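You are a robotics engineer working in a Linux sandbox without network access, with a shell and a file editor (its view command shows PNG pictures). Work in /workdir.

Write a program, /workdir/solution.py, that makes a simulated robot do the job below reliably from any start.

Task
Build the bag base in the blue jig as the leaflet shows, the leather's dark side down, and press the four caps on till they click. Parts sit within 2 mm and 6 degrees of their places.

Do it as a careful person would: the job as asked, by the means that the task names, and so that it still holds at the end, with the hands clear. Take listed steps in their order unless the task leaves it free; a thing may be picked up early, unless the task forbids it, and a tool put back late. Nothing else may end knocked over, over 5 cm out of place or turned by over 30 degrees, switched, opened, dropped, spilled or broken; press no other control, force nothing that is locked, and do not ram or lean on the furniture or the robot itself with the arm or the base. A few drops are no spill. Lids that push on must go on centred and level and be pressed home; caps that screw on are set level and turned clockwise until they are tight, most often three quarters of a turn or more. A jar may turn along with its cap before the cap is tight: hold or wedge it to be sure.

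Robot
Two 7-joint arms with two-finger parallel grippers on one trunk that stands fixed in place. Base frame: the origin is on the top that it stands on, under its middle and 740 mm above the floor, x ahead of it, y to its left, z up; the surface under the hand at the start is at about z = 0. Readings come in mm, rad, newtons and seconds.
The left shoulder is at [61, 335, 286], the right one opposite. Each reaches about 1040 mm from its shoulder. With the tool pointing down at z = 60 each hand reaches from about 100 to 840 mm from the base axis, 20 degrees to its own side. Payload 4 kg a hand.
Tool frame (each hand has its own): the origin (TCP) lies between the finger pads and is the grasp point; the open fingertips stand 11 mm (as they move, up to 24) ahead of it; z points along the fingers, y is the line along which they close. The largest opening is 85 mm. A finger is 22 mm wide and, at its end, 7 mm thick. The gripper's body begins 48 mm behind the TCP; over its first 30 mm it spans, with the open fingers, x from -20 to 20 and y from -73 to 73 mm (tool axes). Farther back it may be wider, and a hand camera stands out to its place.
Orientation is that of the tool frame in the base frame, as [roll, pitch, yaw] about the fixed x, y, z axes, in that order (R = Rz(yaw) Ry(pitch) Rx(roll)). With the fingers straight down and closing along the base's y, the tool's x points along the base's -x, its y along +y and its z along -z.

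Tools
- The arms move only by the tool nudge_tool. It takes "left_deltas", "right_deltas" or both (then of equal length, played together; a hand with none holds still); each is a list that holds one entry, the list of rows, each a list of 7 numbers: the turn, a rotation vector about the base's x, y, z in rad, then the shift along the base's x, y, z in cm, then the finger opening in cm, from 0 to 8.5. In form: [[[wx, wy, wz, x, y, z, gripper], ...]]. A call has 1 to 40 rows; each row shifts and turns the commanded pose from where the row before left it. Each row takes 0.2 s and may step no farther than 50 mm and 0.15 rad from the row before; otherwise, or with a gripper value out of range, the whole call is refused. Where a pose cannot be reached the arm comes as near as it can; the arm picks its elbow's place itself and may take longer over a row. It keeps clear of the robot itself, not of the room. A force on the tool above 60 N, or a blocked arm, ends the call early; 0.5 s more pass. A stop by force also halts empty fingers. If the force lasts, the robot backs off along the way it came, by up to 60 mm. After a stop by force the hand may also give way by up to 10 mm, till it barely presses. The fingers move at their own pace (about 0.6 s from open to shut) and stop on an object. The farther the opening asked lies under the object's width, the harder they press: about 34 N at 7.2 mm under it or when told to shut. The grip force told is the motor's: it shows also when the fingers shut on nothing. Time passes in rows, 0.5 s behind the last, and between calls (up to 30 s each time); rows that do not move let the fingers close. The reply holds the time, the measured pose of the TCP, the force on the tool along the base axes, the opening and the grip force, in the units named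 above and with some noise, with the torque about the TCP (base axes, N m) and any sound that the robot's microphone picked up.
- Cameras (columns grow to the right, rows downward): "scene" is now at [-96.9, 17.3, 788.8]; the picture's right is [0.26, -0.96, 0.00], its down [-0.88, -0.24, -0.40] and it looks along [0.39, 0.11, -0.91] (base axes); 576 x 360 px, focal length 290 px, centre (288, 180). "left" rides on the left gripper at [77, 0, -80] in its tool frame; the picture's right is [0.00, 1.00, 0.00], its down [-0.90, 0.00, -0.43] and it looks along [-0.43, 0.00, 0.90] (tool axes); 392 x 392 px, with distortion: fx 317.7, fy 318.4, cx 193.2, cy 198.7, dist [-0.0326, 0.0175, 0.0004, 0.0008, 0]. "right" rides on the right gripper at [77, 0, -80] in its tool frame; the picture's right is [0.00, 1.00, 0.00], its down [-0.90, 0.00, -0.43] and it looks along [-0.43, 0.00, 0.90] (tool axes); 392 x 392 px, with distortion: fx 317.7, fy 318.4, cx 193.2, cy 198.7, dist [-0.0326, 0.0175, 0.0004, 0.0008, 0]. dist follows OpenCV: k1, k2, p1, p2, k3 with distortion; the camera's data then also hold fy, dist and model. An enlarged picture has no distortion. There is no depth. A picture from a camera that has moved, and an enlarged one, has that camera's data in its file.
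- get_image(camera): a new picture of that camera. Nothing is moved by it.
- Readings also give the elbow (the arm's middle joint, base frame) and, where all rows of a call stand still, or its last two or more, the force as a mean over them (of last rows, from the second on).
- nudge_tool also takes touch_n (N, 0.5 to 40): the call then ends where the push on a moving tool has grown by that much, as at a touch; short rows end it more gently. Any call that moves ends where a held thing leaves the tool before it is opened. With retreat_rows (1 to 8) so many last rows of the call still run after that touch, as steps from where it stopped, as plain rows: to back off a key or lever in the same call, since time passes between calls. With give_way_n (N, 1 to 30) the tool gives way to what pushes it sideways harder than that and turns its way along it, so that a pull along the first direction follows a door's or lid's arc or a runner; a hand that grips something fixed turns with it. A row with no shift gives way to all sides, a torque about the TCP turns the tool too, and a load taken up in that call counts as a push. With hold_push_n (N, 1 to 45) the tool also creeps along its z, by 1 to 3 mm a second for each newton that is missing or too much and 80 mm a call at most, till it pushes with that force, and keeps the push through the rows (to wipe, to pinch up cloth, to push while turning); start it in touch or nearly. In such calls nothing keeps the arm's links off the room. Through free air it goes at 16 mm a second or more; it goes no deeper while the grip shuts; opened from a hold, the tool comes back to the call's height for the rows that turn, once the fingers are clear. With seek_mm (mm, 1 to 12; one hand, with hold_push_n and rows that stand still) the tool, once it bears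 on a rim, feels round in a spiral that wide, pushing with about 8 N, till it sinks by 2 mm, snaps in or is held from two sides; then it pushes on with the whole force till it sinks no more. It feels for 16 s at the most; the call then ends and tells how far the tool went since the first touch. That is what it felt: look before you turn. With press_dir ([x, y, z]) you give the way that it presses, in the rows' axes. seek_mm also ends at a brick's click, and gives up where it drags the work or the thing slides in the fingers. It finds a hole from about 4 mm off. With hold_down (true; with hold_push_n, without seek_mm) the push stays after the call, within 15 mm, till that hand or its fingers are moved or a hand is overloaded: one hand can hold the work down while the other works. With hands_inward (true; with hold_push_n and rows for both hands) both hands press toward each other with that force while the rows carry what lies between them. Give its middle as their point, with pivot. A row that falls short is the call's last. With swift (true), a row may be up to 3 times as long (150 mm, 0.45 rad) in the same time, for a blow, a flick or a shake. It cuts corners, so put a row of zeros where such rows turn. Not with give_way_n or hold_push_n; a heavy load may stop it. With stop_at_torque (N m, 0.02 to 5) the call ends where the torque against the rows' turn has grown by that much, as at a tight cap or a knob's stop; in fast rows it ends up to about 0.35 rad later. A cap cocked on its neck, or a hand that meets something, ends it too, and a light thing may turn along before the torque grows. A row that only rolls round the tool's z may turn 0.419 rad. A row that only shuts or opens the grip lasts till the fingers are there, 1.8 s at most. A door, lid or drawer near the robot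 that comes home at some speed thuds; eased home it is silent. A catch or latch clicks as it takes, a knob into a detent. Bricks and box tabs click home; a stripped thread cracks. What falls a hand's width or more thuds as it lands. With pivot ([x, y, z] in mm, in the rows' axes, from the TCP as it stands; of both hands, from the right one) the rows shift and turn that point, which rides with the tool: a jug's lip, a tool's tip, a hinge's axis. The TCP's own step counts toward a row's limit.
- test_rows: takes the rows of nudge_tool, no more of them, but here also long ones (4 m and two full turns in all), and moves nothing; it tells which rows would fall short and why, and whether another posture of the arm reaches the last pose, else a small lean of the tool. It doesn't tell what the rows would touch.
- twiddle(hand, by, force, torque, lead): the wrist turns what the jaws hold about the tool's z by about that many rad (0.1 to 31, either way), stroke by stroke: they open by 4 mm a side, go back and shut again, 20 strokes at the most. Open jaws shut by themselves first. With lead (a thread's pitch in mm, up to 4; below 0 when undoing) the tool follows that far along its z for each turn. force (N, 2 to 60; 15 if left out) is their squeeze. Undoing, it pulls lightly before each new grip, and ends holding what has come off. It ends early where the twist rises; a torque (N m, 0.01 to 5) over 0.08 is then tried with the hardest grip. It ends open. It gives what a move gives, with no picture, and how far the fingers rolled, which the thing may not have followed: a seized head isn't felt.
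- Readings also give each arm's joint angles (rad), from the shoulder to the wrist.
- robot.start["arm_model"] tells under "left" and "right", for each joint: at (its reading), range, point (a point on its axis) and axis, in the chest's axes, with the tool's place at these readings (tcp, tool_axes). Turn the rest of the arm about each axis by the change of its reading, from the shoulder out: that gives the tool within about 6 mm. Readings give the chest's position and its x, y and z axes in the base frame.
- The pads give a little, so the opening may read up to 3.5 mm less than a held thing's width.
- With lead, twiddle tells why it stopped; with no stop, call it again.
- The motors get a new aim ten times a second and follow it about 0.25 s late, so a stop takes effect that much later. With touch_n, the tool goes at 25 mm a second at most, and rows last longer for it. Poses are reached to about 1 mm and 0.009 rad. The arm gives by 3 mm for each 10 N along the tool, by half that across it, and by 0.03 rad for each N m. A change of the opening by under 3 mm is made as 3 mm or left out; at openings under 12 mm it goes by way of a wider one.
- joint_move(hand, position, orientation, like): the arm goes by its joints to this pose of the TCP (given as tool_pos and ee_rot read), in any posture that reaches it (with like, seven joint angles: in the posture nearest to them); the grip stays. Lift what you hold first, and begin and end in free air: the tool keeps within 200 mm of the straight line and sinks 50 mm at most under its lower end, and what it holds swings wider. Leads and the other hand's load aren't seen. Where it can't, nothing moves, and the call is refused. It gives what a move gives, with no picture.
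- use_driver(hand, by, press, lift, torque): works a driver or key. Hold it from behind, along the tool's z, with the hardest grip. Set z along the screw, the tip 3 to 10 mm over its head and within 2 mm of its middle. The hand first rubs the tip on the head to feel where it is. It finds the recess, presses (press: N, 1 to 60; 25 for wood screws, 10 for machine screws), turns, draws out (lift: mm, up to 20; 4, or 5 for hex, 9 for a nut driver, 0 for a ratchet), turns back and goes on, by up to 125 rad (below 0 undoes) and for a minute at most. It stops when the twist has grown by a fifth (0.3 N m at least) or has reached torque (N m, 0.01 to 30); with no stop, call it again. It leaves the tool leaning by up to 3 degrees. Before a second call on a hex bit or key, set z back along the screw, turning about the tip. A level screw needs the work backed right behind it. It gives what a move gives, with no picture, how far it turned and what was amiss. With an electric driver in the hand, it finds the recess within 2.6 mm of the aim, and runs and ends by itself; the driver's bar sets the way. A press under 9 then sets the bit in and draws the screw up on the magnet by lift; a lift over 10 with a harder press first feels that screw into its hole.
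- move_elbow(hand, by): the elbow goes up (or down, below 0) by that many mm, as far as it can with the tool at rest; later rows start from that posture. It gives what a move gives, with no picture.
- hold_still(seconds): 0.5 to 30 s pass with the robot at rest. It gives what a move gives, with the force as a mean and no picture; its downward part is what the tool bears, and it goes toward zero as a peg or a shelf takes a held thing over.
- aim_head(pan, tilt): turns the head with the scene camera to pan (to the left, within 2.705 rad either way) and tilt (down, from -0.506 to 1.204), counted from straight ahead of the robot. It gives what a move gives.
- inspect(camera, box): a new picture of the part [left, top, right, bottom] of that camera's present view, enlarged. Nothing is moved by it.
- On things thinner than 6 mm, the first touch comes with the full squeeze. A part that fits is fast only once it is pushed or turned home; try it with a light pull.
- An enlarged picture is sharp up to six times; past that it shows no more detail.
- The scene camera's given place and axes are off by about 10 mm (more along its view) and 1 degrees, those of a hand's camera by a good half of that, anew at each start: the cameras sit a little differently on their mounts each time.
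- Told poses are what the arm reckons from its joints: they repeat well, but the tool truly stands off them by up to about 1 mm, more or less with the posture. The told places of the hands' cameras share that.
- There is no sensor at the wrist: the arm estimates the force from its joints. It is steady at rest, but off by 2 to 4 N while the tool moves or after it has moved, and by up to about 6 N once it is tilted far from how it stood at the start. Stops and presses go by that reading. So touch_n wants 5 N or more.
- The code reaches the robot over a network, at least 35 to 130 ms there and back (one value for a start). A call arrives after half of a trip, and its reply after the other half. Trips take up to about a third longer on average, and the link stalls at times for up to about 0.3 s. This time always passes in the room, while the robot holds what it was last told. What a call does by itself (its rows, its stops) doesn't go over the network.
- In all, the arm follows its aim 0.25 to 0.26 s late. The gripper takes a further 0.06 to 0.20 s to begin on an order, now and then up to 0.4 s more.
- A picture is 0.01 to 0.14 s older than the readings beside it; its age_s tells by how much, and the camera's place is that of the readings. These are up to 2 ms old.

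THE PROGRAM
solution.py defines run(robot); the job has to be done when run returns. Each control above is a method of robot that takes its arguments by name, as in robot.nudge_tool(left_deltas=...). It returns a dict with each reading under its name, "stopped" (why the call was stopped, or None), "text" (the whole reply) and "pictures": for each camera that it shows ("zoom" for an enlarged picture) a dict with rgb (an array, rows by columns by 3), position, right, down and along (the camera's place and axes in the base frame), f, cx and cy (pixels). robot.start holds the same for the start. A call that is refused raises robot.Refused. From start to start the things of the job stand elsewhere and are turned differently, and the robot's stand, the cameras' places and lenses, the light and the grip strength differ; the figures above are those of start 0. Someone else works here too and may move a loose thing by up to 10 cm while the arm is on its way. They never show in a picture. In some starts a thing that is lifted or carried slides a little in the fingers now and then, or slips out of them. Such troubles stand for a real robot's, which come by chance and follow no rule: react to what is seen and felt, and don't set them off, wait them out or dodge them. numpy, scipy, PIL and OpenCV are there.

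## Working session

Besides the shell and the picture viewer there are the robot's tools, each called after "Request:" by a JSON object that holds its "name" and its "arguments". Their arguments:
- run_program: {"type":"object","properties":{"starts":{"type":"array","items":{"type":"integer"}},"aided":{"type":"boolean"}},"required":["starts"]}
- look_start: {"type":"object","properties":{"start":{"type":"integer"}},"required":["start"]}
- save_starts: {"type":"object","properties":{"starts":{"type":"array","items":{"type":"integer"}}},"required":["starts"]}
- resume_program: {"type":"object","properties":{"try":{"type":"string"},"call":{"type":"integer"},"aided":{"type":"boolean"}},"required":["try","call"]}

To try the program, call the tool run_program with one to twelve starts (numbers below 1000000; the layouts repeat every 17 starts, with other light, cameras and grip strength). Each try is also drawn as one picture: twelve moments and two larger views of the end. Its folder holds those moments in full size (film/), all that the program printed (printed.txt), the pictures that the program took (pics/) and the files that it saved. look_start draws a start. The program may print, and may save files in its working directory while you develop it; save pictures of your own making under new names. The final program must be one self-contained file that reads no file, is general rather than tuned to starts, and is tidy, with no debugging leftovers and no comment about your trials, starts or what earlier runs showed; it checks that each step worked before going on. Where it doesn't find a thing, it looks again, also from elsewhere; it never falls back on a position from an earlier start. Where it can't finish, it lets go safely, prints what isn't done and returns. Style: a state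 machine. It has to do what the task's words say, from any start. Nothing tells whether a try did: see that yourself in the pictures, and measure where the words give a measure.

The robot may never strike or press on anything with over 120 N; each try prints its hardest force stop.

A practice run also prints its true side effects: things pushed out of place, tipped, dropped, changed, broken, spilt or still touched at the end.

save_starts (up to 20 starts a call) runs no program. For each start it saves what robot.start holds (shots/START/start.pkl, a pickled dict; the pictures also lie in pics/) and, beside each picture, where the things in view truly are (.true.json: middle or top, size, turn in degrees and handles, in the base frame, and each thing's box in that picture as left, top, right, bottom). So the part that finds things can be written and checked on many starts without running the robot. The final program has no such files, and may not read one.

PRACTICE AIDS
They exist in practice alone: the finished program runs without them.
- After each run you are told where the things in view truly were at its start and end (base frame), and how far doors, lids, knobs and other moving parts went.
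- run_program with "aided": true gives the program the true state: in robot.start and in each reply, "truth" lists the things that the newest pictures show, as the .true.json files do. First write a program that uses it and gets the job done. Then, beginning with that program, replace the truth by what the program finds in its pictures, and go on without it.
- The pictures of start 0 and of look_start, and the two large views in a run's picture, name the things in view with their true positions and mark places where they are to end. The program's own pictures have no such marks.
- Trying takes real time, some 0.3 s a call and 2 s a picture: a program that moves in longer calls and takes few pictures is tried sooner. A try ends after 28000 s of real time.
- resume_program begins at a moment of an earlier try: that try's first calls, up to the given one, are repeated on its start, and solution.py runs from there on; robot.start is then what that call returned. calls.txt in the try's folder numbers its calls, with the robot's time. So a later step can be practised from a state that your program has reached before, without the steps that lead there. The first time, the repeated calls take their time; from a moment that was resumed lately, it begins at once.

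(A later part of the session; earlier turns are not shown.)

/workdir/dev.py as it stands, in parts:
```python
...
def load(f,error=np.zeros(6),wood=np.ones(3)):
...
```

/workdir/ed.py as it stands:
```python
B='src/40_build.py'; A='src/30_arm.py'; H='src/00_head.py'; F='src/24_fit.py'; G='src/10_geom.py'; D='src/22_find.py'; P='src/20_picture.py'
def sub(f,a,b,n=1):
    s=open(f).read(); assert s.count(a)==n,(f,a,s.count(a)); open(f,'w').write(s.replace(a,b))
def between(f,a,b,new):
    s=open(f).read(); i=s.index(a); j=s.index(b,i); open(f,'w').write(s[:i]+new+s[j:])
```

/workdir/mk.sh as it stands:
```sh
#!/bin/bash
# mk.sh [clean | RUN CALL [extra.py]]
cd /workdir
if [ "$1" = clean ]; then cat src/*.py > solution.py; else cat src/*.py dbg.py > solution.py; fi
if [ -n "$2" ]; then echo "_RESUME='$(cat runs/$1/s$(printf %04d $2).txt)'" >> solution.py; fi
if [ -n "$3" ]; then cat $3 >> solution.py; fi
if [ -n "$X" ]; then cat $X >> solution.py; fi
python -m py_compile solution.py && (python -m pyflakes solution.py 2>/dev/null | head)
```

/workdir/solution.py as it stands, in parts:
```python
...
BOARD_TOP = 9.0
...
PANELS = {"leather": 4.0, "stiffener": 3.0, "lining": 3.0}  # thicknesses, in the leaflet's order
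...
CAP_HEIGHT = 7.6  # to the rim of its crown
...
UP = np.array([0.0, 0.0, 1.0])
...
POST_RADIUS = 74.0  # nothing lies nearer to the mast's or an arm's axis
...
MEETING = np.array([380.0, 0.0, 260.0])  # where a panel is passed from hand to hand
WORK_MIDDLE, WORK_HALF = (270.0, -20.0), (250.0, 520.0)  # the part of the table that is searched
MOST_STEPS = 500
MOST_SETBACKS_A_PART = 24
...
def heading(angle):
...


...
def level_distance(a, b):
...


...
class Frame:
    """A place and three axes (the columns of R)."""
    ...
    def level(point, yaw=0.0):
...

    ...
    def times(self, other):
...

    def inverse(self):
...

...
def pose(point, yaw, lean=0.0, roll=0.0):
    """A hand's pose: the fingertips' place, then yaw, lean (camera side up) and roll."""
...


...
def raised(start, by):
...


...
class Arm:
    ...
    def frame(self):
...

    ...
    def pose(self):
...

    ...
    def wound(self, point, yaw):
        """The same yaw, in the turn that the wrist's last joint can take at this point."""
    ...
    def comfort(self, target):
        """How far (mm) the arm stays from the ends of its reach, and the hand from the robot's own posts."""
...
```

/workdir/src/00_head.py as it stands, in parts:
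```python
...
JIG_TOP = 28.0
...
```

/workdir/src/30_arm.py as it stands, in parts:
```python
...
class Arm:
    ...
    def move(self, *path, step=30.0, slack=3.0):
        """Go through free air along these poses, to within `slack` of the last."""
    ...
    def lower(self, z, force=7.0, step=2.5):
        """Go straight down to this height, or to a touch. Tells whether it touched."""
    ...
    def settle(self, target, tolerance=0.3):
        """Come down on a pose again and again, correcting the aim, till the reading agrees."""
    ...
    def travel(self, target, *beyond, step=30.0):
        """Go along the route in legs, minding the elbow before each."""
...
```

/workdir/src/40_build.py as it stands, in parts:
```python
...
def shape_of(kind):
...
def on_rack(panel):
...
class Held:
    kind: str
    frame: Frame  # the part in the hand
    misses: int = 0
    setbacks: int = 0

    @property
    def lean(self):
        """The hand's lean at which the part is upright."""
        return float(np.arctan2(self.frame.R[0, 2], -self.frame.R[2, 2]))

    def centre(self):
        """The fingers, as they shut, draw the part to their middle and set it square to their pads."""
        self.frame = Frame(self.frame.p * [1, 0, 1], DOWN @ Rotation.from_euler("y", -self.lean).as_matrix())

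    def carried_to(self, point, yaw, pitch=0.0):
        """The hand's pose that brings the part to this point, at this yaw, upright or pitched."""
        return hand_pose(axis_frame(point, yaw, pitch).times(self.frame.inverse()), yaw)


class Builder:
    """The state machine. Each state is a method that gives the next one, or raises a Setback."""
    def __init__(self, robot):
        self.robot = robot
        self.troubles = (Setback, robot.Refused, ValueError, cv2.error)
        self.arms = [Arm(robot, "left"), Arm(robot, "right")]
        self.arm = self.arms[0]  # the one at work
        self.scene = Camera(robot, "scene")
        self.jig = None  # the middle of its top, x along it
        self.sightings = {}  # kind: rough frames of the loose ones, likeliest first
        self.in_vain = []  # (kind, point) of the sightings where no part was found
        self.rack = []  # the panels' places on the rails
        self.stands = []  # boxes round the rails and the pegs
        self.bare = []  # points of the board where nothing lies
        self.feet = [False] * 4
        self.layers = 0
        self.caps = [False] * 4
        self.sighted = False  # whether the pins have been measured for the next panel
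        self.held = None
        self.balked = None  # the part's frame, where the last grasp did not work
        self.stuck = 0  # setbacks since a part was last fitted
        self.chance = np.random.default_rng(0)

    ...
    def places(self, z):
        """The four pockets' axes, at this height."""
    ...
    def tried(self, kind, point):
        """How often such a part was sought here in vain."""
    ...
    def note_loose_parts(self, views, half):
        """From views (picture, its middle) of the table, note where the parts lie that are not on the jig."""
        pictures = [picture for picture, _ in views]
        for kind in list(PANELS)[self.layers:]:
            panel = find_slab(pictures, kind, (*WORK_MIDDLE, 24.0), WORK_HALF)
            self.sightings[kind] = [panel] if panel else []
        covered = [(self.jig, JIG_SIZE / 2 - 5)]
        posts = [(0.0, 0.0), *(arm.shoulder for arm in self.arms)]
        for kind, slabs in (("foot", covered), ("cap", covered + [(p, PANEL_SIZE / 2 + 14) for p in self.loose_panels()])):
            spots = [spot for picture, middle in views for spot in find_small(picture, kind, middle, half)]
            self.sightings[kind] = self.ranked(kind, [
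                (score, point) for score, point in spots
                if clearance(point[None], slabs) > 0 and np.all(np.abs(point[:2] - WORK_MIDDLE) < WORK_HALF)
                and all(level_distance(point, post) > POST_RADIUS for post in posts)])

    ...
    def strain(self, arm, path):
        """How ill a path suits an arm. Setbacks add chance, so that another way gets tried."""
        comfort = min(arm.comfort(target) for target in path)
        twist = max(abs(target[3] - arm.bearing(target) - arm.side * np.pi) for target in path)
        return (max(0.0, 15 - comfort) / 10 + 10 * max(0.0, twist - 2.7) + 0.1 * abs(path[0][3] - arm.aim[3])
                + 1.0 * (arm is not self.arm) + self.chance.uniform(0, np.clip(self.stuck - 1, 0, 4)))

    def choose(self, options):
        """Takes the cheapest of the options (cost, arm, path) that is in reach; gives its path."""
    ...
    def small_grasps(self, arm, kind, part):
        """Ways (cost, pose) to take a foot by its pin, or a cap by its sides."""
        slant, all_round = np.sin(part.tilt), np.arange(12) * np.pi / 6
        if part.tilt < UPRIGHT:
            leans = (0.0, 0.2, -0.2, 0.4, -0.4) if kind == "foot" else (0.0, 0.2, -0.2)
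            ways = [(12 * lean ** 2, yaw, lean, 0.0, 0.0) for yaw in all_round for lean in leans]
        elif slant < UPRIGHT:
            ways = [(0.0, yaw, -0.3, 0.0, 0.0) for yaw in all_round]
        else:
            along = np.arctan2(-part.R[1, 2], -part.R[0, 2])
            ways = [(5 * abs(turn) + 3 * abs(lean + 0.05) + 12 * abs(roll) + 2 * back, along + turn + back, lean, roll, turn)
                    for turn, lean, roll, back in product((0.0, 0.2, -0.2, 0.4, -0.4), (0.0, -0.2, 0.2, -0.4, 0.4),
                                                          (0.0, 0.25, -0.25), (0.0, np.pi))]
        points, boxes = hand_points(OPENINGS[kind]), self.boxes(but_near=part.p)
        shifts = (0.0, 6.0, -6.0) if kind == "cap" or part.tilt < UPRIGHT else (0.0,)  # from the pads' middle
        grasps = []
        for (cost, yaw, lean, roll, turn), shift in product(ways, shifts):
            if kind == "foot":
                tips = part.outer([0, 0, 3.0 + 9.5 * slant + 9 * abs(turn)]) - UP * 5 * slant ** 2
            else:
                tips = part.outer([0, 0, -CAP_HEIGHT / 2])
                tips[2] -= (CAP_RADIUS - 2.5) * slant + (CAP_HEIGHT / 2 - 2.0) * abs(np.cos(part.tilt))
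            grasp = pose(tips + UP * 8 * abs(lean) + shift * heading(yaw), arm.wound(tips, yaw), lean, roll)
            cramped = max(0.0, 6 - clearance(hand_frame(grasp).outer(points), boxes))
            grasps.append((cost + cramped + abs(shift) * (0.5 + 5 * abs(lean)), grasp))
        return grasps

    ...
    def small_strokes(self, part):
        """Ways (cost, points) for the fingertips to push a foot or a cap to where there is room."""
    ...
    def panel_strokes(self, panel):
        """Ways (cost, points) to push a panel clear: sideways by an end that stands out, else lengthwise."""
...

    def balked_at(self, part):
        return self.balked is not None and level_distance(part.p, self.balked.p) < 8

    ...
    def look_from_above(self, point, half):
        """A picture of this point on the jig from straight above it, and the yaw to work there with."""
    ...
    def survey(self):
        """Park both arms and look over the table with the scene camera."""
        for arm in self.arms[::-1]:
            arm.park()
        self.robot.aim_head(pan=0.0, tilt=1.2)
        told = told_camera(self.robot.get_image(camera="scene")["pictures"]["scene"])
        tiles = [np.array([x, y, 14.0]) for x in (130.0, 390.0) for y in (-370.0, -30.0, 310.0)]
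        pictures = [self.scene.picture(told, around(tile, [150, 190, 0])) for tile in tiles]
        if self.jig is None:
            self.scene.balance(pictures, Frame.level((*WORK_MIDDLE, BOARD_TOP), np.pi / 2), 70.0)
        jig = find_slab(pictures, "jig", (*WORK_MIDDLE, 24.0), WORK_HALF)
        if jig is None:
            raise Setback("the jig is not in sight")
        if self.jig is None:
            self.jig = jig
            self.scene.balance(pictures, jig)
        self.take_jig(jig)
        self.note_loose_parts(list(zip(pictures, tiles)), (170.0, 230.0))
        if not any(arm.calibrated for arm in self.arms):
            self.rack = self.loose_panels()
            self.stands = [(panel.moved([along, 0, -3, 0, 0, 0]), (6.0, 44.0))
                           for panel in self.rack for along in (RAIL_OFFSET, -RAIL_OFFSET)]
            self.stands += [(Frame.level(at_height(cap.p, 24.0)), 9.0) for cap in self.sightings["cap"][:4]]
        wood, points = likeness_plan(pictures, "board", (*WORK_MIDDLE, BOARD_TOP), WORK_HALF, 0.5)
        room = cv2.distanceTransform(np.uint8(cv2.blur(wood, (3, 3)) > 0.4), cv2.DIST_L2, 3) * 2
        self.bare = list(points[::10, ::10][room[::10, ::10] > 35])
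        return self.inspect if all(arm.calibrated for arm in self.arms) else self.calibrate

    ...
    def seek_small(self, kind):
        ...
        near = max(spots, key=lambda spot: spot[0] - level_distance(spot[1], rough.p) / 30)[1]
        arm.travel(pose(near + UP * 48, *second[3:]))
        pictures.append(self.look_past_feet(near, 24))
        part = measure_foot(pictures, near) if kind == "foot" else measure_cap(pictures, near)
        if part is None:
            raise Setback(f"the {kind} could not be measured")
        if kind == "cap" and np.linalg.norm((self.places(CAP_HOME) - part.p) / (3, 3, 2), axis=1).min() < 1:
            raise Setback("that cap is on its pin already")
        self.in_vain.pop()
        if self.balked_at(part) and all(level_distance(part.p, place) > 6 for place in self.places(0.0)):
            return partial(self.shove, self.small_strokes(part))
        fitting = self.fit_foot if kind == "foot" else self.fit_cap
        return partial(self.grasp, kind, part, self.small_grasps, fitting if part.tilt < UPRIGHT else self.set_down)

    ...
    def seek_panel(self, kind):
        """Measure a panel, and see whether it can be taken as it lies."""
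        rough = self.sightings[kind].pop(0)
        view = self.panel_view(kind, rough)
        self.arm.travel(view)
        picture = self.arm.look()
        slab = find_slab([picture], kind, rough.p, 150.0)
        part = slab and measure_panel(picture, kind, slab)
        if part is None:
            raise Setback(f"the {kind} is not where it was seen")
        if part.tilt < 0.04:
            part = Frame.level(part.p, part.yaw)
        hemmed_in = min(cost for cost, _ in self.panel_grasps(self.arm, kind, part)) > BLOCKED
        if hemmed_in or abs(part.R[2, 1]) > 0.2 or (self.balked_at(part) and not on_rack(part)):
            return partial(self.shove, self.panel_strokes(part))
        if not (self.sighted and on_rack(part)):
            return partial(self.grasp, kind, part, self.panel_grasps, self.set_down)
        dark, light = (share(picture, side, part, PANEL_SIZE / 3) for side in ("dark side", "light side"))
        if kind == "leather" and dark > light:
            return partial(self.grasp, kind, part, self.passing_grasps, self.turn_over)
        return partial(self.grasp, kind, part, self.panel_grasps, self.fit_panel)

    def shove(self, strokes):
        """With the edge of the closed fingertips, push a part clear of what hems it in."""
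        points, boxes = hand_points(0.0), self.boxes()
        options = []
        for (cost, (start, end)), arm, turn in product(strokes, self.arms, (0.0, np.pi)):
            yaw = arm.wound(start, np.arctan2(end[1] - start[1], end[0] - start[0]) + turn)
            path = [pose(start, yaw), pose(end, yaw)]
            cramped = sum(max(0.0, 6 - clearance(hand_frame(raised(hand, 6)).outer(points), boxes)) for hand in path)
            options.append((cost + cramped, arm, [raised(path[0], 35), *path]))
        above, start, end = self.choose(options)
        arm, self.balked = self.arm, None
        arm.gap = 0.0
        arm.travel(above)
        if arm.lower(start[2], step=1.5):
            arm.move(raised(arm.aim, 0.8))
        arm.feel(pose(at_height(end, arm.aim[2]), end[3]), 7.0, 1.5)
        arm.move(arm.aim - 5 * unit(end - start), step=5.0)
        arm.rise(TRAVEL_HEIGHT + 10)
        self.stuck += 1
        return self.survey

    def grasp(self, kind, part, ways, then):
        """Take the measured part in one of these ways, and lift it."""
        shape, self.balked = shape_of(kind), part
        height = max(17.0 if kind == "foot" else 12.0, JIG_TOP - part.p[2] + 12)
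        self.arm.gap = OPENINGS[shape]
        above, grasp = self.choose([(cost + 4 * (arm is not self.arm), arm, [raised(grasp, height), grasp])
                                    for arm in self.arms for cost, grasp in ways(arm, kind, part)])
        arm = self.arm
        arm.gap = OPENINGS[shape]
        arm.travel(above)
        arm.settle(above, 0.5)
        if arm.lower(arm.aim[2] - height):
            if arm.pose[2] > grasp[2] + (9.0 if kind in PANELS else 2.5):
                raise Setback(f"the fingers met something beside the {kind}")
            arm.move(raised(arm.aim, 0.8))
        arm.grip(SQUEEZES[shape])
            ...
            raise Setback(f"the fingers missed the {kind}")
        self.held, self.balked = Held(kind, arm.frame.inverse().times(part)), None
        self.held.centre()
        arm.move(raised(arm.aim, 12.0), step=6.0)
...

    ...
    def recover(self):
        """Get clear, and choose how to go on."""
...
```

```bash
cd /workdir && python - <<'E'
from ed import *
sub(H,'''WORK_MIDDLE, WORK_HALF = (270.0, -20.0), (250.0, 520.0)  # the part of the table that is searched
''','''WORK_MIDDLE = (270.0, -20.0)  # where both hands work with ease
TABLE_MIDDLE, TABLE_HALF = (210.0, -20.0), (310.0, 520.0)  # the part of the table that is searched
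''')
sub(B,'''        self.balked = None  # the part's frame, where the last grasp did not work
''','')
sub(B,"# (kind, point) of the sightings where no part was found","# (kind, point) of the tries that fetched no part")
sub(B,'(*WORK_MIDDLE, 24.0), WORK_HALF)','(*TABLE_MIDDLE, 24.0), TABLE_HALF)',2)
sub(B,'np.abs(point[:2] - WORK_MIDDLE) < WORK_HALF','np.abs(point[:2] - TABLE_MIDDLE) < TABLE_HALF')
sub(B,'(*WORK_MIDDLE, BOARD_TOP), WORK_HALF, 0.5)','(*TABLE_MIDDLE, BOARD_TOP), TABLE_HALF, 0.5)')
between(B,'    def balked_at(','    @property\n    def part(','')
sub(B,'''        if self.balked_at(part) and all(level_distance(part.p, place) > 6 for place in self.places(0.0)):
            return partial(self.shove, self.small_strokes(part))''','''        if self.tried(kind, part.p) % 3 == 2 and all(level_distance(part.p, place) > 6 for place in self.places(0.0)):
            return partial(self.shove, kind, part)''')
sub(B,'''(self.balked_at(part) and not on_rack(part)):
            return partial(self.shove, self.panel_strokes(part))''','''(self.tried(kind, part.p) % 2 and not on_rack(part)):
            return partial(self.shove, kind, part)''')
sub(B,'''    def shove(self, strokes):
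        """With the edge of the closed fingertips, push a part clear of what hems it in."""
''','''    def shove(self, kind, part):
        """With the edge of the closed fingertips, push a part clear of what hems it in."""
        self.in_vain.append((kind, part.p))
        strokes = self.panel_strokes(part) if kind in PANELS else self.small_strokes(part)
''')
sub(B,"arm, self.balked = self.arm, None","arm = self.arm")
sub(B,"        shape, self.balked = shape_of(kind), part\n","        self.in_vain.append((kind, part.p))\n        shape = shape_of(kind)\n")
sub(B,"        self.held, self.balked = Held(kind, arm.frame.inverse().times(part)), None\n","        self.in_vain.pop()\n        self.held = Held(kind, arm.frame.inverse().times(part))\n")
sub(B,'''        tiles = [np.array([x, y, 14.0]) for x in (130.0, 390.0) for y in (-370.0, -30.0, 310.0)]
''','''        tiles = [np.array([x, y, 14.0]) for x, y in (*product((130, 390), (-370, -30, 310)), (-20, -170), (-20, 170))]
''')
sub(B,"(CAP_HEIGHT / 2 - 2.0) * abs(np.cos(part.tilt))","(CAP_HEIGHT / 2 - 1.4) * abs(np.cos(part.tilt))")
sub(B,'''            grasp = pose(tips + UP * 8 * abs(lean) + shift * heading(yaw), arm.wound(tips, yaw), lean, roll)
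''','''            tips += UP * abs(lean) * (8 if kind == "foot" else 4) + shift * heading(yaw)
            grasp = pose(tips, arm.wound(tips, yaw), lean, roll)
''')
sub(B,"leans = (0.0, 0.2, -0.2, 0.4, -0.4) if kind","leans = (0.0, 0.2, -0.2, 0.4, -0.4, 0.55) if kind")
sub(B,"max(0.0, 15 - comfort) / 10 + 10","max(0.0, 15 - comfort) / 10 + max(0.0, 5 - comfort) / 4 + 10")
E
sed -n '/def strain/,/^$/p' src/40_build.py
cat > x_reach.py <<'E'

def _reach(self):
    self.sightings['foot']=[]
    for x,y in product((-70,-35,0),(-240,-200,-150,-100,100,170,240)):
        if min(np.hypot(x,y),np.hypot(x-61,abs(y)-335))<POST_RADIUS: continue
        part=Frame.level((x,y,9.0)); n=_N[0]; options=[]
        for arm in self.arms:
            for cost, grasp in self.small_grasps(arm,'foot',part):
                options.append((cost+self.strain(arm,[raised(grasp,30),grasp]),arm,grasp))
        options.sort(key=lambda o:o[0]); res=[]
        for arm in self.arms:
            best=[o for o in options if o[1] is arm][:1]
            res.append((arm.name,round(best[0][0],1),best[0][2][3:5],round(arm.comfort(best[0][2]))))
        print(x,y,res)
_reach.__name__='inspect'
E
cat > /tmp/r.py <<'E'
import pickle,sys
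exec(open('/workdir/solution.py').read().split('# ---- debugging')[0])
np.set_printoptions(precision=2,suppress=True,linewidth=200)
class R: 
    start=pickle.load(open('/workdir/shots/0/start.pkl','rb')); Refused=KeyError
b=Builder(R); b.jig=Frame.level((220,3,28),np.pi/2); b.sightings={'foot':[]}
_N=[0]
exec(open('/workdir/x_reach.py').read()); _reach(b)
E
./mk.sh; python /tmp/r.py
```

```text
    def strain(self, arm, path):
        """How ill a path suits an arm. Setbacks add chance, so that another way gets tried."""
        comfort = min(arm.comfort(target) for target in path)
        twist = max(abs(target[3] - arm.bearing(target) - arm.side * np.pi) for target in path)
        return (max(0.0, 15 - comfort) / 10 + max(0.0, 5 - comfort) / 4 + 10 * max(0.0, twist - 2.7) + 0.1 * abs(path[0][3] - arm.aim[3])
                + 1.0 * (arm is not self.arm) + self.chance.uniform(0, np.clip(self.stuck - 1, 0, 4)))

-70 -240 [('left', np.float64(0.1), array([-0.52,  0.  ]), 32), ('right', np.float64(2.9), array([ 0. , -0.4]), 42)]
-70 -200 [('left', np.float64(0.0), array([0., 0.]), 32), ('right', np.float64(1.5), array([-0.52, -0.2 ]), 21)]
-70 -150 [('left', np.float64(0.0), array([0., 0.]), 55), ('right', np.float64(1.5), array([ 0. , -0.2]), 39)]
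-70 -100 [('left', np.float64(0.0), array([0., 0.]), 17), ('right', np.float64(1.0), array([0., 0.]), 17)]
-70 100 [('left', np.float64(0.0), array([0., 0.]), 17), ('right', np.float64(1.0), array([-0.,  0.]), 17)]
-70 170 [('left', np.float64(0.5), array([ 0. , -0.2]), 28), ('right', np.float64(1.0), array([0., 0.]), 49)]
-70 240 [('left', np.float64(1.9), array([ 0. , -0.4]), 45), ('right', np.float64(1.1), array([0.52, 0.  ]), 29)]
-35 -240 [('left', np.float64(0.5), array([-0.52, -0.2 ]), 21), ('right', np.float64(3.0), array([-0.52, -0.4 ]), 28)]
-35 -200 [('left', np.float64(0.1), array([-0.52,  0.  ]), 24), ('right', np.float64(2.9), array([ 0. , -0.4]), 28)]
-35 -150 [('left', np.float64(0.0), array([0., 0.]), 40), ('right', np.float64(1.5), array([ 0. , -0.2]), 15)]
-35 -100 [('left', np.float64(0.1), array([1.05, 0.  ]), 31), ('right', np.float64(1.1), array([1.05, 0.  ]), 25)]
-35 100 [('left', np.float64(0.1), array([-1.05,  0.  ]), 26), ('right', np.float64(1.1), array([-1.05,  0.  ]), 31)]
-35 170 [('left', np.float64(0.5), array([ 0.52, -0.2 ]), 22), ('right', np.float64(1.0), array([-0.,  0.]), 26)]
-35 240 [('left', np.float64(2.0), array([ 0.52, -0.4 ]), 30), ('right', np.float64(1.5), array([ 0.52, -0.2 ]), 18)]
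0 -240 [('left', np.float64(1.4), array([-1.05, -0.2 ]), 7), ('right', np.float64(3.6), array([-1.05, -0.4 ]), 9)]
0 -200 [('left', np.float64(0.1), array([-1.05,  0.  ]), 18), ('right', np.float64(3.0), array([-0.52, -0.4 ]), 30)]
0 -150 [('left', np.float64(0.0), array([0., 0.]), 27), ('right', np.float64(1.5), array([-0.52, -0.2 ]), 18)]
0 -100 [('left', np.float64(0.2), array([1.57, 0.  ]), 25), ('right', np.float64(1.4), array([1.05, 0.  ]), 12)]
0 100 [('left', np.float64(0.4), array([-1.05,  0.  ]), 12), ('right', np.float64(1.2), array([-1.57,  0.  ]), 25)]
0 170 [('left', np.float64(0.8), array([ 1.05, -0.2 ]), 13), ('right', np.float64(1.1), array([0.52, 0.  ]), 22)]
0 240 [('left', np.float64(2.5), array([ 1.05, -0.4 ]), 11), ('right', np.float64(2.5), array([ 1.05, -0.2 ]), 6)]
```

```bash
cd /workdir && python - <<'E'
from ed import *
between(B,"        return (max(0.0, 15 - comfort) / 10","    def choose(",'''        return (max(0.0, 15 - comfort) / 10 + max(0.0, 5 - comfort) / 4 + 10 * max(0.0, twist - 2.7)
                + 0.1 * abs(path[0][3] - arm.aim[3]) + 1.0 * (arm is not self.arm)
                + self.chance.uniform(0, np.clip(self.stuck - 1, 0, 4)))

''')
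E
cat > x_reach.py <<'E'

_LIMIT=3000
def _reach(self):
    kind='foot'
    for x,y in ((-6,-200),(-60,-220),(-60,-150),(-30,-100),(-70,-70),(-50,130),(-20,220),(10,-250)):
        self.sightings['foot']=[]
        part=rough=Frame.level((x,y,14.0)); n=_N[0]; options=[]
        try:
            for arm in self.arms:
                arm.gap = 40.0
                for cost, grasp in self.small_grasps(arm, kind, rough):
                    steps = ((0.0, 60 * min(1 + grasp[4], 1) * heading(grasp[3])),
                         *((0.5, 55 * heading(grasp[3] + side)) for side in (1.5, -1.5)))
                    options += [(cost + more, arm, [pose(rough.p + UP * 80 + step, *grasp[3:]),
                                                pose(rough.p + UP * 48, *grasp[3:]), grasp]) for more, step in steps]
            first, second, grasp = self.choose(options)
            m=_N[0]-n; arm=self.arm
            arm.travel(first); arm.travel(second); arm.settle(raised(grasp,20),0.5); arm.lower(grasp[2]-4)
            print(x,y,arm.name,m,grasp,arm.pose-grasp)
            self.held=Held('foot',arm.frame.inverse().times(Frame.level(grasp[:3]-UP*3))); self.held.centre()
            arm.move(raised(arm.aim,12))
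            pic,yaw=self.look_from_above(self.places(JIG_TOP)[0],20); self.held=None
        except Setback as e:
            print(x,y,'FAIL',e,_N[0]-n); self.held=None; self.recover()
_reach.__name__='inspect'; Builder.inspect=_reach
E
ls runs/041_start42/s0*.txt | head -3; grep '== inspect' runs/041_start42/log.txt | head -1
```

```text
runs/041_start42/s0090.txt
runs/041_start42/s0094.txt
runs/041_start42/s0102.txt
[90] == inspect left 117.2 0 0 0 
```

```bash
cd /workdir && ./mk.sh 041_start42 90 x_reach.py
```

```text
(no output)
```

Request:
{"name": "resume_program", "arguments": {"try": "041_start42", "call": 90, "aided": true}}

```text
start 42: the program ran to its end; ended at 339 s after 176 calls; force stops 0; side effects: none; picture: runs/042_start42/film.png
truly, at the start (base frame, mm): brown leather panel middle [348.0, 223.0, 23.0], turned -90.0 degrees; grey stiffener panel middle [172.0, 223.0, 23.0], turned -90.0 degrees; red lining panel middle [260.0, 223.0, 23.0], turned -90.0 degrees; thread spool middle [635.0, -407.0, 32.0], turned -90.0 degrees; thread spool middle [650.0, -487.0, 32.0], turned -90.0 degrees; thread spool middle [640.0, -567.0, 32.0], turned -90.0 degrees; bag base leaflet middle [503.0, 305.0, 133.0], turned -91.0 degrees; bag base board middle [260.0, -47.0, 11.0], turned -90.0 degrees; blue base jig middle [220.0, -47.0, 19.0], turned -90.0 degrees
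truly, at the end (base frame, mm): brown leather panel middle [348.0, 223.0, 23.0], turned -90.0 degrees; grey stiffener panel middle [172.0, 223.0, 23.0], turned -90.0 degrees; red lining panel middle [260.0, 223.0, 23.0], turned -90.0 degrees; brass bag foot middle [127.0, -279.0, 12.0], turned 104.0 degrees; silver rivet cap middle [290.0, -287.0, 19.0], turned -90.0 degrees; silver rivet cap middle [290.0, -337.0, 19.0], turned -90.0 degrees; silver rivet cap middle [290.0, -387.0, 19.0], turned -90.0 degrees; bag base board middle [260.0, -47.0, 11.0], turned -90.0 degrees; blue base jig middle [220.0, -47.0, 19.0], turned -90.0 degrees; bag base leaflet middle [503.0, 305.0, 133.0], turned -91.0 degrees
-6 -200 left 1 [  -6.   -200.     17.     -1.05    0.      0.  ] [-0.17 -0.36 -5.    0.    0.   -0.  ]
-60 -220 left 1 [ -60.   -220.     17.     -0.52    0.      0.  ] [-0.08  0.34 -5.5   0.   -0.   -0.  ]
-60 -150 left 1 [ -60. -150.   17.    0.    0.    0.] [-0.17 -0.44 -5.3   0.    0.   -0.  ]
-30 -100 left 2 [ -30.   -100.     17.      1.05    0.      0.  ] [-0.64  0.17 -5.3   0.    0.    0.  ]
-70 -70 left 5 [-70.  -70.   18.6   0.   -0.2   0. ] [ 0.74 -0.15 -5.71 -0.   -0.   -0.  ]
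-70 -70 FAIL no way to reach it 21
-50 130 right 20 [-50.   130.    17.    -2.62   0.     0.  ] [ 0.42  0.46 -4.3   0.    0.   -0.  ]
-20 220 right 2 [-20.   220.    18.6    0.52  -0.2    0.  ] [ 0.55 -0.25 -4.31  0.   -0.    0.  ]
10 -250 left 8 [  10.   -250.     20.2    -1.05   -0.4     0.  ] [-0.13  0.24 -4.4   0.   -0.    0.  ]
```

```bash
cd /workdir && ./mk.sh
```

```text
(no output)
```

Request:
{"name": "run_program", "arguments": {"starts": [42,51,52,53,54,55,56,57,58,59,60,61], "aided": true}}

```text
start 42: the program ran to its end; ended at 741 s after 610 calls; force stops 0; side effects: none; picture: runs/043_start42/film.png
truly, at the start (base frame, mm): brown leather panel middle [348.0, 223.0, 23.0], turned -90.0 degrees; grey stiffener panel middle [172.0, 223.0, 23.0], turned -90.0 degrees; red lining panel middle [260.0, 223.0, 23.0], turned -90.0 degrees; thread spool middle [635.0, -407.0, 32.0], turned -90.0 degrees; thread spool middle [650.0, -487.0, 32.0], turned -90.0 degrees; thread spool middle [640.0, -567.0, 32.0], turned -90.0 degrees; bag base leaflet middle [503.0, 305.0, 133.0], turned -91.0 degrees; bag base board middle [260.0, -47.0, 11.0], turned -90.0 degrees; blue base jig middle [220.0, -47.0, 19.0], turned -90.0 degrees
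truly, at the end (base frame, mm): brown leather panel middle [220.0, -47.0, 34.0], turned -90.0 degrees; grey stiffener panel middle [220.0, -48.0, 37.0], turned -90.0 degrees; red lining panel middle [219.0, -48.0, 40.0], turned -90.0 degrees; silver rivet cap middle [205.0, -122.0, 47.0], turned -65.0 degrees; silver rivet cap middle [205.0, 28.0, 47.0], turned -62.0 degrees; silver rivet cap middle [235.0, 27.0, 47.0], turned -26.0 degrees; silver rivet cap middle [235.0, -122.0, 47.0], turned -27.0 degrees; bag base leaflet middle [503.0, 305.0, 133.0], turned -91.0 degrees
The bag base is built, and its four caps are pressed home.

start 51: the program ran to its end; ended at 714 s after 618 calls; force stops 0; side effects: none; picture: runs/043_start51/film.png
truly, at the start (base frame, mm): brown leather panel middle [348.0, 323.0, 23.0], turned -90.0 degrees; grey stiffener panel middle [172.0, 323.0, 23.0], turned -90.0 degrees; red lining panel middle [260.0, 323.0, 23.0], turned -90.0 degrees; bag base leaflet middle [524.0, 367.0, 133.0], turned -83.0 degrees; thread spool middle [635.0, -307.0, 32.0], turned -90.0 degrees; bag base board middle [260.0, 53.0, 11.0], turned -90.0 degrees; thread spool middle [650.0, -387.0, 32.0], turned -90.0 degrees; blue base jig middle [220.0, 53.0, 19.0], turned -90.0 degrees; thread spool middle [640.0, -467.0, 32.0], turned -90.0 degrees
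truly, at the end (base frame, mm): brown leather panel middle [220.0, 54.0, 34.0], turned -90.0 degrees; grey stiffener panel middle [220.0, 54.0, 37.0], turned -90.0 degrees; red lining panel middle [220.0, 54.0, 40.0], turned -90.0 degrees; silver rivet cap middle [205.0, -21.0, 47.0], turned -90.0 degrees; silver rivet cap middle [205.0, 129.0, 47.0], turned -90.0 degrees; silver rivet cap middle [235.0, -21.0, 47.0], turned -64.0 degrees; silver rivet cap middle [235.0, 129.0, 47.0], turned -63.0 degrees; bag base leaflet middle [524.0, 367.0, 133.0], turned -83.0 degrees
Setback: the left arm was stopped: stopped in row 4 (left hand): the held thing left the tool; the commanded pose is now the measured one
The bag base is built, and its four caps are pressed home.

start 52: the program ran to its end; ended at 942 s after 759 calls; force stops 0; side effects: none; picture: runs/043_start52/film.png
truly, at the start (base frame, mm): brown leather panel middle [348.0, 223.0, 23.0], turned -90.0 degrees; grey stiffener panel middle [172.0, 223.0, 23.0], turned -90.0 degrees; red lining panel middle [260.0, 223.0, 23.0], turned -90.0 degrees; brass bag foot middle [408.0, -203.0, 7.0], turned -91.0 degrees; silver rivet cap middle [290.0, -237.0, 19.0], turned -90.0 degrees; silver rivet cap middle [290.0, -287.0, 19.0], turned -90.0 degrees; silver rivet cap middle [290.0, -337.0, 19.0], turned -90.0 degrees; silver rivet cap middle [290.0, -387.0, 19.0], turned -90.0 degrees; bag base leaflet middle [526.0, 239.0, 133.0], turned -93.0 degrees; thread spool middle [635.0, -407.0, 32.0], turned -90.0 degrees; thread spool middle [650.0, -487.0, 32.0], turned -90.0 degrees; thread spool middle [640.0, -567.0, 32.0], turned -90.0 degrees; bag base board middle [260.0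, -47.0, 11.0], turned -90.0 degrees; blue base jig middle [220.0, -47.0, 19.0], turned -90.0 degrees
truly, at the end (base frame, mm): brown leather panel middle [219.0, -47.0, 34.0], turned -90.0 degrees; grey stiffener panel middle [219.0, -47.0, 37.0], turned -90.0 degrees; red lining panel middle [219.0, -47.0, 40.0], turned -90.0 degrees; silver rivet cap middle [235.0, -122.0, 47.0], turned -117.0 degrees; silver rivet cap middle [205.0, 28.0, 47.0], turned -90.0 degrees; silver rivet cap middle [235.0, 28.0, 47.0], turned 114.0 degrees; silver rivet cap middle [205.0, -122.0, 47.0], turned 172.0 degrees; bag base leaflet middle [526.0, 239.0, 133.0], turned -93.0 degrees
Setback: the left arm was stopped: stopped in row 5 (left hand): the held thing left the tool; the commanded pose is now the measured one
Setback: the left arm was stopped: stopped in row 5 (left hand): the held thing left the tool; the commanded pose is now the measured one
Setback: the left arm was stopped: stopped in row 16 (left hand): the held thing left the tool; the commanded pose is now the measured one
The bag base is built, and its four caps are pressed home.

start 53: the program ran to its end; ended at 1005 s after 844 calls; force stops 0; side effects: none; picture: runs/043_start53/film.png
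truly, at the start (base frame, mm): brown leather panel middle [348.0, 273.0, 23.0], turned -90.0 degrees; grey stiffener panel middle [172.0, 273.0, 23.0], turned -90.0 degrees; red lining panel middle [260.0, 273.0, 23.0], turned -90.0 degrees; brass bag foot middle [373.0, -256.0, 21.0], turned -48.0 degrees; bag base leaflet middle [572.0, 265.0, 133.0], turned -91.0 degrees; thread spool middle [635.0, -357.0, 32.0], turned -90.0 degrees; thread spool middle [650.0, -437.0, 32.0], turned -90.0 degrees; thread spool middle [640.0, -517.0, 32.0], turned -90.0 degrees; bag base board middle [260.0, 3.0, 11.0], turned -90.0 degrees; blue base jig middle [220.0, 3.0, 19.0], turned -90.0 degrees
truly, at the end (base frame, mm): brown leather panel middle [220.0, 4.0, 34.0], turned -89.0 degrees; grey stiffener panel middle [220.0, 4.0, 37.0], turned -89.0 degrees; red lining panel middle [220.0, 4.0, 40.0], turned -89.0 degrees; silver rivet cap middle [206.0, -71.0, 47.0], turned -89.0 degrees; silver rivet cap middle [235.0, 79.0, 47.0], turned -67.0 degrees; silver rivet cap middle [205.0, 79.0, 47.0], turned -66.0 degrees; silver rivet cap middle [236.0, -71.0, 47.0], turned 158.0 degrees; bag base leaflet middle [572.0, 265.0, 133.0], turned -91.0 degrees
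Setback: the foot could not be measured
Setback: the right arm was stopped: stopped in row 1 (right hand): the held thing left the tool; the commanded pose is now the measured one
Setback: the right arm was stopped: stopped in row 4 (right hand): the held thing left the tool; the commanded pose is now the measured one
The cap did not go in.
The cap did not go in.
The cap did not go in.
The bag base is built, and its four caps are pressed home.

start 54: the program ran to its end; ended at 679 s after 578 calls; force stops 0; side effects: none; picture: runs/043_start54/film.png
truly, at the start (base frame, mm): brown leather panel middle [348.0, 323.0, 23.0], turned -90.0 degrees; grey stiffener panel middle [172.0, 323.0, 23.0], turned -90.0 degrees; red lining panel middle [260.0, 323.0, 23.0], turned -90.0 degrees; brass bag foot middle [410.0, -148.0, 7.0], turned 84.0 degrees; bag base leaflet middle [553.0, 330.0, 133.0], turned -94.0 degrees; thread spool middle [635.0, -307.0, 32.0], turned -90.0 degrees; thread spool middle [650.0, -387.0, 32.0], turned -90.0 degrees; bag base board middle [260.0, 53.0, 11.0], turned -90.0 degrees; blue base jig middle [220.0, 53.0, 19.0], turned -90.0 degrees; thread spool middle [640.0, -467.0, 32.0], turned -90.0 degrees
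truly, at the end (base frame, mm): brown leather panel middle [220.0, 53.0, 34.0], turned -90.0 degrees; grey stiffener panel middle [220.0, 53.0, 37.0], turned -90.0 degrees; red lining panel middle [220.0, 53.0, 40.0], turned -90.0 degrees; silver rivet cap middle [236.0, 128.0, 48.0], turned -90.0 degrees; silver rivet cap middle [206.0, 127.0, 48.0], turned -90.0 degrees; silver rivet cap middle [235.0, -22.0, 47.0], turned -23.0 degrees; silver rivet cap middle [205.0, -22.0, 47.0], turned 0.0 degrees; bag base leaflet middle [553.0, 330.0, 133.0], turned -94.0 degrees
The bag base is built, and its four caps are pressed home.

start 55: the program ran to its end; ended at 714 s after 621 calls; force stops 0; side effects: none; picture: runs/043_start55/film.png
truly, at the start (base frame, mm): brown leather panel middle [348.0, 323.0, 23.0], turned -90.0 degrees; grey stiffener panel middle [172.0, 323.0, 23.0], turned -90.0 degrees; red lining panel middle [260.0, 323.0, 23.0], turned -90.0 degrees; brass bag foot middle [86.0, -49.0, 12.0], turned -10.0 degrees; brass bag foot middle [183.0, -96.0, 21.0], turned -90.0 degrees; brass bag foot middle [209.0, -308.0, 21.0], turned -107.0 degrees; silver rivet cap middle [290.0, -137.0, 19.0], turned -90.0 degrees; silver rivet cap middle [290.0, -187.0, 19.0], turned -90.0 degrees; silver rivet cap middle [290.0, -237.0, 19.0], turned -90.0 degrees; silver rivet cap middle [290.0, -287.0, 19.0], turned -90.0 degrees; bag base board middle [260.0, 53.0, 11.0], turned -90.0 degrees; blue base jig middle [220.0, 53.0, 19.0], turned -90.0 degrees; thread spool middle [635.0, -307.0, 32.0], turned -90.0 degrees; bag base leaflet middle [501.0, 340.0, 133.0], turned -90.0 degrees; thread spool middle [650.0, -387.0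, 32.0], turned -90.0 degrees; thread spool middle [640.0, -467.0, 32.0], turned -90.0 degrees
truly, at the end (base frame, mm): brown leather panel middle [220.0, 52.0, 34.0], turned -91.0 degrees; grey stiffener panel middle [220.0, 52.0, 37.0], turned -91.0 degrees; red lining panel middle [220.0, 52.0, 40.0], turned -91.0 degrees; silver rivet cap middle [235.0, 127.0, 47.0], turned -90.0 degrees; silver rivet cap middle [205.0, 128.0, 47.0], turned -90.0 degrees; silver rivet cap middle [235.0, -23.0, 47.0], turned -66.0 degrees; silver rivet cap middle [205.0, -22.0, 47.0], turned -65.0 degrees; bag base leaflet middle [501.0, 340.0, 133.0], turned -90.0 degrees
Setback: the foot could not be measured
Setback: the right arm was stopped: stopped in row 4 (right hand): the held thing left the tool; the commanded pose is now the measured one
The bag base is built, and its four caps are pressed home.

start 56: the program ran to its end; ended at 628 s after 531 calls; force stops 0; side effects: none; picture: runs/043_start56/film.png
truly, at the start (base frame, mm): brown leather panel middle [348.0, 223.0, 23.0], turned -90.0 degrees; grey stiffener panel middle [172.0, 223.0, 23.0], turned -90.0 degrees; red lining panel middle [260.0, 223.0, 23.0], turned -90.0 degrees; thread spool middle [635.0, -407.0, 32.0], turned -90.0 degrees; thread spool middle [650.0, -487.0, 32.0], turned -90.0 degrees; bag base leaflet middle [530.0, 247.0, 133.0], turned -94.0 degrees; thread spool middle [640.0, -567.0, 32.0], turned -90.0 degrees; bag base board middle [260.0, -47.0, 11.0], turned -90.0 degrees; blue base jig middle [220.0, -47.0, 19.0], turned -90.0 degrees
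truly, at the end (base frame, mm): brown leather panel middle [220.0, -47.0, 34.0], turned -90.0 degrees; grey stiffener panel middle [220.0, -47.0, 37.0], turned -90.0 degrees; red lining panel middle [220.0, -47.0, 40.0], turned -90.0 degrees; silver rivet cap middle [236.0, 27.0, 47.0], turned -65.0 degrees; silver rivet cap middle [206.0, 28.0, 47.0], turned -61.0 degrees; silver rivet cap middle [205.0, -122.0, 47.0], turned -29.0 degrees; silver rivet cap middle [234.0, -122.0, 47.0], turned -29.0 degrees; bag base leaflet middle [530.0, 247.0, 133.0], turned -94.0 degrees
The bag base is built, and its four caps are pressed home.

start 57: the program ran to its end; ended at 617 s after 545 calls; force stops 0; side effects: none; picture: runs/043_start57/film.png
truly, at the start (base frame, mm): brown leather panel middle [348.0, 323.0, 23.0], turned -90.0 degrees; grey stiffener panel middle [172.0, 323.0, 23.0], turned -90.0 degrees; red lining panel middle [260.0, 323.0, 23.0], turned -90.0 degrees; brass bag foot middle [383.0, -270.0, 21.0], turned 147.0 degrees; thread spool middle [635.0, -307.0, 32.0], turned -90.0 degrees; bag base board middle [260.0, 53.0, 11.0], turned -90.0 degrees; thread spool middle [650.0, -387.0, 32.0], turned -90.0 degrees; blue base jig middle [220.0, 53.0, 19.0], turned -90.0 degrees; thread spool middle [640.0, -467.0, 32.0], turned -90.0 degrees; bag base leaflet middle [555.0, 417.0, 133.0], turned -97.0 degrees
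truly, at the end (base frame, mm): brown leather panel middle [220.0, 54.0, 34.0], turned -90.0 degrees; grey stiffener panel middle [220.0, 54.0, 37.0], turned -90.0 degrees; red lining panel middle [220.0, 54.0, 40.0], turned -90.0 degrees; silver rivet cap middle [236.0, -21.0, 47.0], turned -90.0 degrees; silver rivet cap middle [205.0, 129.0, 48.0], turned -111.0 degrees; silver rivet cap middle [206.0, -21.0, 48.0], turned -63.0 degrees; silver rivet cap middle [235.0, 128.0, 48.0], turned -65.0 degrees; bag base leaflet middle [555.0, 417.0, 133.0], turned -97.0 degrees
The bag base is built, and its four caps are pressed home.

start 58: the program ran to its end; ended at 809 s after 688 calls; force stops 0; side effects: none; picture: runs/043_start58/film.png
truly, at the start (base frame, mm): brown leather panel middle [348.0, 323.0, 23.0], turned -90.0 degrees; grey stiffener panel middle [172.0, 323.0, 23.0], turned -90.0 degrees; red lining panel middle [260.0, 323.0, 23.0], turned -90.0 degrees; brass bag foot middle [375.0, -212.0, 21.0], turned -57.0 degrees; silver rivet cap middle [290.0, -137.0, 19.0], turned -90.0 degrees; silver rivet cap middle [290.0, -187.0, 19.0], turned -90.0 degrees; silver rivet cap middle [290.0, -237.0, 19.0], turned -90.0 degrees; silver rivet cap middle [290.0, -287.0, 19.0], turned -90.0 degrees; bag base leaflet middle [548.0, 383.0, 133.0], turned -99.0 degrees; bag base board middle [260.0, 53.0, 11.0], turned -90.0 degrees; blue base jig middle [220.0, 53.0, 19.0], turned -90.0 degrees; thread spool middle [635.0, -307.0, 32.0], turned -90.0 degrees; thread spool middle [650.0, -387.0, 32.0], turned -90.0 degrees
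truly, at the end (base frame, mm): brown leather panel middle [220.0, 53.0, 34.0], turned -90.0 degrees; grey stiffener panel middle [220.0, 53.0, 37.0], turned -90.0 degrees; red lining panel middle [220.0, 53.0, 40.0], turned -90.0 degrees; silver rivet cap middle [235.0, 128.0, 47.0], turned -90.0 degrees; silver rivet cap middle [205.0, 128.0, 47.0], turned -89.0 degrees; silver rivet cap middle [205.0, -21.0, 47.0], turned -67.0 degrees; silver rivet cap middle [236.0, -22.0, 47.0], turned -67.0 degrees; bag base leaflet middle [548.0, 383.0, 133.0], turned -99.0 degrees
Setback: the foot could not be measured
The bag base is built, and its four caps are pressed home.

start 59: the program ran to its end; ended at 700 s after 597 calls; force stops 0; side effects: none; picture: runs/043_start59/film.png
truly, at the start (base frame, mm): brown leather panel middle [348.0, 223.0, 23.0], turned -90.0 degrees; grey stiffener panel middle [172.0, 223.0, 23.0], turned -90.0 degrees; red lining panel middle [260.0, 223.0, 23.0], turned -90.0 degrees; brass bag foot middle [345.0, -199.0, 21.0], turned -140.0 degrees; bag base board middle [260.0, -47.0, 11.0], turned -90.0 degrees; blue base jig middle [220.0, -47.0, 19.0], turned -90.0 degrees; thread spool middle [635.0, -407.0, 32.0], turned -90.0 degrees; thread spool middle [650.0, -487.0, 32.0], turned -90.0 degrees; bag base leaflet middle [503.0, 305.0, 133.0], turned -91.0 degrees; thread spool middle [640.0, -567.0, 32.0], turned -90.0 degrees
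truly, at the end (base frame, mm): brown leather panel middle [219.0, -46.0, 34.0], turned -90.0 degrees; grey stiffener panel middle [219.0, -46.0, 37.0], turned -90.0 degrees; red lining panel middle [220.0, -46.0, 40.0], turned -90.0 degrees; brass bag foot middle [205.0, 29.0, 35.0], turned -138.0 degrees; silver rivet cap middle [235.0, -121.0, 47.0], turned -64.0 degrees; silver rivet cap middle [205.0, 29.0, 47.0], turned -61.0 degrees; silver rivet cap middle [204.0, -121.0, 47.0], turned -28.0 degrees; silver rivet cap middle [235.0, 29.0, 47.0], turned -28.0 degrees; bag base leaflet middle [503.0, 305.0, 133.0], turned -91.0 degrees
The bag base is built, and its four caps are pressed home.

start 60: the program ran to its end; ended at 1500 s after 1271 calls; force stops 0; side effects: none; picture: runs/043_start60/film.png
truly, at the start (base frame, mm): brown leather panel middle [348.0, 223.0, 23.0], turned -90.0 degrees; grey stiffener panel middle [172.0, 223.0, 23.0], turned -90.0 degrees; red lining panel middle [260.0, 223.0, 23.0], turned -90.0 degrees; brass bag foot middle [112.0, -189.0, 7.0], turned -89.0 degrees; brass bag foot middle [297.0, -206.0, 21.0], turned -171.0 degrees; silver rivet cap middle [290.0, -237.0, 19.0], turned -90.0 degrees; silver rivet cap middle [290.0, -287.0, 19.0], turned -90.0 degrees; silver rivet cap middle [290.0, -337.0, 19.0], turned -90.0 degrees; silver rivet cap middle [290.0, -387.0, 19.0], turned -90.0 degrees; thread spool middle [635.0, -407.0, 32.0], turned -90.0 degrees; thread spool middle [650.0, -487.0, 32.0], turned -90.0 degrees; bag base leaflet middle [552.0, 246.0, 133.0], turned -83.0 degrees; bag base board middle [260.0, -47.0, 11.0], turned -90.0 degrees; blue base jig middle [220.0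, -47.0, 19.0], turned -90.0 degrees; thread spool middle [640.0, -567.0, 32.0], turned -90.0 degrees
truly, at the end (base frame, mm): brown leather panel middle [219.0, -46.0, 34.0], turned -90.0 degrees; grey stiffener panel middle [220.0, -46.0, 37.0], turned -90.0 degrees; red lining panel middle [219.0, -47.0, 40.0], turned -90.0 degrees; silver rivet cap middle [235.0, 28.0, 48.0], turned -67.0 degrees; silver rivet cap middle [205.0, 28.0, 47.0], turned -64.0 degrees; silver rivet cap middle [205.0, -122.0, 47.0], turned -29.0 degrees; silver rivet cap middle [235.0, -121.0, 47.0], turned 17.0 degrees; bag base leaflet middle [552.0, 246.0, 133.0], turned -83.0 degrees
Setback: the left arm was stopped: stopped in row 5 (left hand): the held thing left the tool; the commanded pose is now the measured one
Setback: the right arm was stopped: stopped in row 1 (right hand): the held thing left the tool; the commanded pose is now the measured one
Setback: the right arm was stopped: stopped in row 5 (right hand): the held thing left the tool; the commanded pose is now the measured one
Setback: the fingers met something beside the cap
Setback: the fingers met something beside the cap
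Setback: the cap could not be measured
Setback: no way to reach it
Setback: the cap could not be measured
The bag base is built, and its four caps are pressed home.

start 61: the program ran to its end; ended at 722 s after 590 calls; force stops 0; side effects: none; picture: runs/043_start61/film.png
truly, at the start (base frame, mm): brown leather panel middle [348.0, 323.0, 23.0], turned -90.0 degrees; grey stiffener panel middle [172.0, 323.0, 23.0], turned -90.0 degrees; red lining panel middle [260.0, 323.0, 23.0], turned -90.0 degrees; thread spool middle [635.0, -307.0, 32.0], turned -90.0 degrees; thread spool middle [650.0, -387.0, 32.0], turned -90.0 degrees; thread spool middle [640.0, -467.0, 32.0], turned -90.0 degrees; bag base leaflet middle [535.0, 404.0, 133.0], turned -93.0 degrees; bag base board middle [260.0, 53.0, 11.0], turned -90.0 degrees; blue base jig middle [220.0, 53.0, 19.0], turned -90.0 degrees
truly, at the end (base frame, mm): brown leather panel middle [219.0, 52.0, 34.0], turned -90.0 degrees; grey stiffener panel middle [219.0, 52.0, 37.0], turned -90.0 degrees; red lining panel middle [219.0, 52.0, 40.0], turned -90.0 degrees; silver rivet cap middle [235.0, 128.0, 47.0], turned -90.0 degrees; silver rivet cap middle [205.0, 128.0, 47.0], turned -90.0 degrees; silver rivet cap middle [205.0, -22.0, 47.0], turned -66.0 degrees; silver rivet cap middle [235.0, -22.0, 47.0], turned -65.0 degrees; bag base leaflet middle [535.0, 404.0, 133.0], turned -93.0 degrees
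Setback: the right arm was stopped: stopped in row 2 (right hand): the held thing left the tool; the commanded pose is now the measured one
The bag base is built, and its four caps are pressed home.
```

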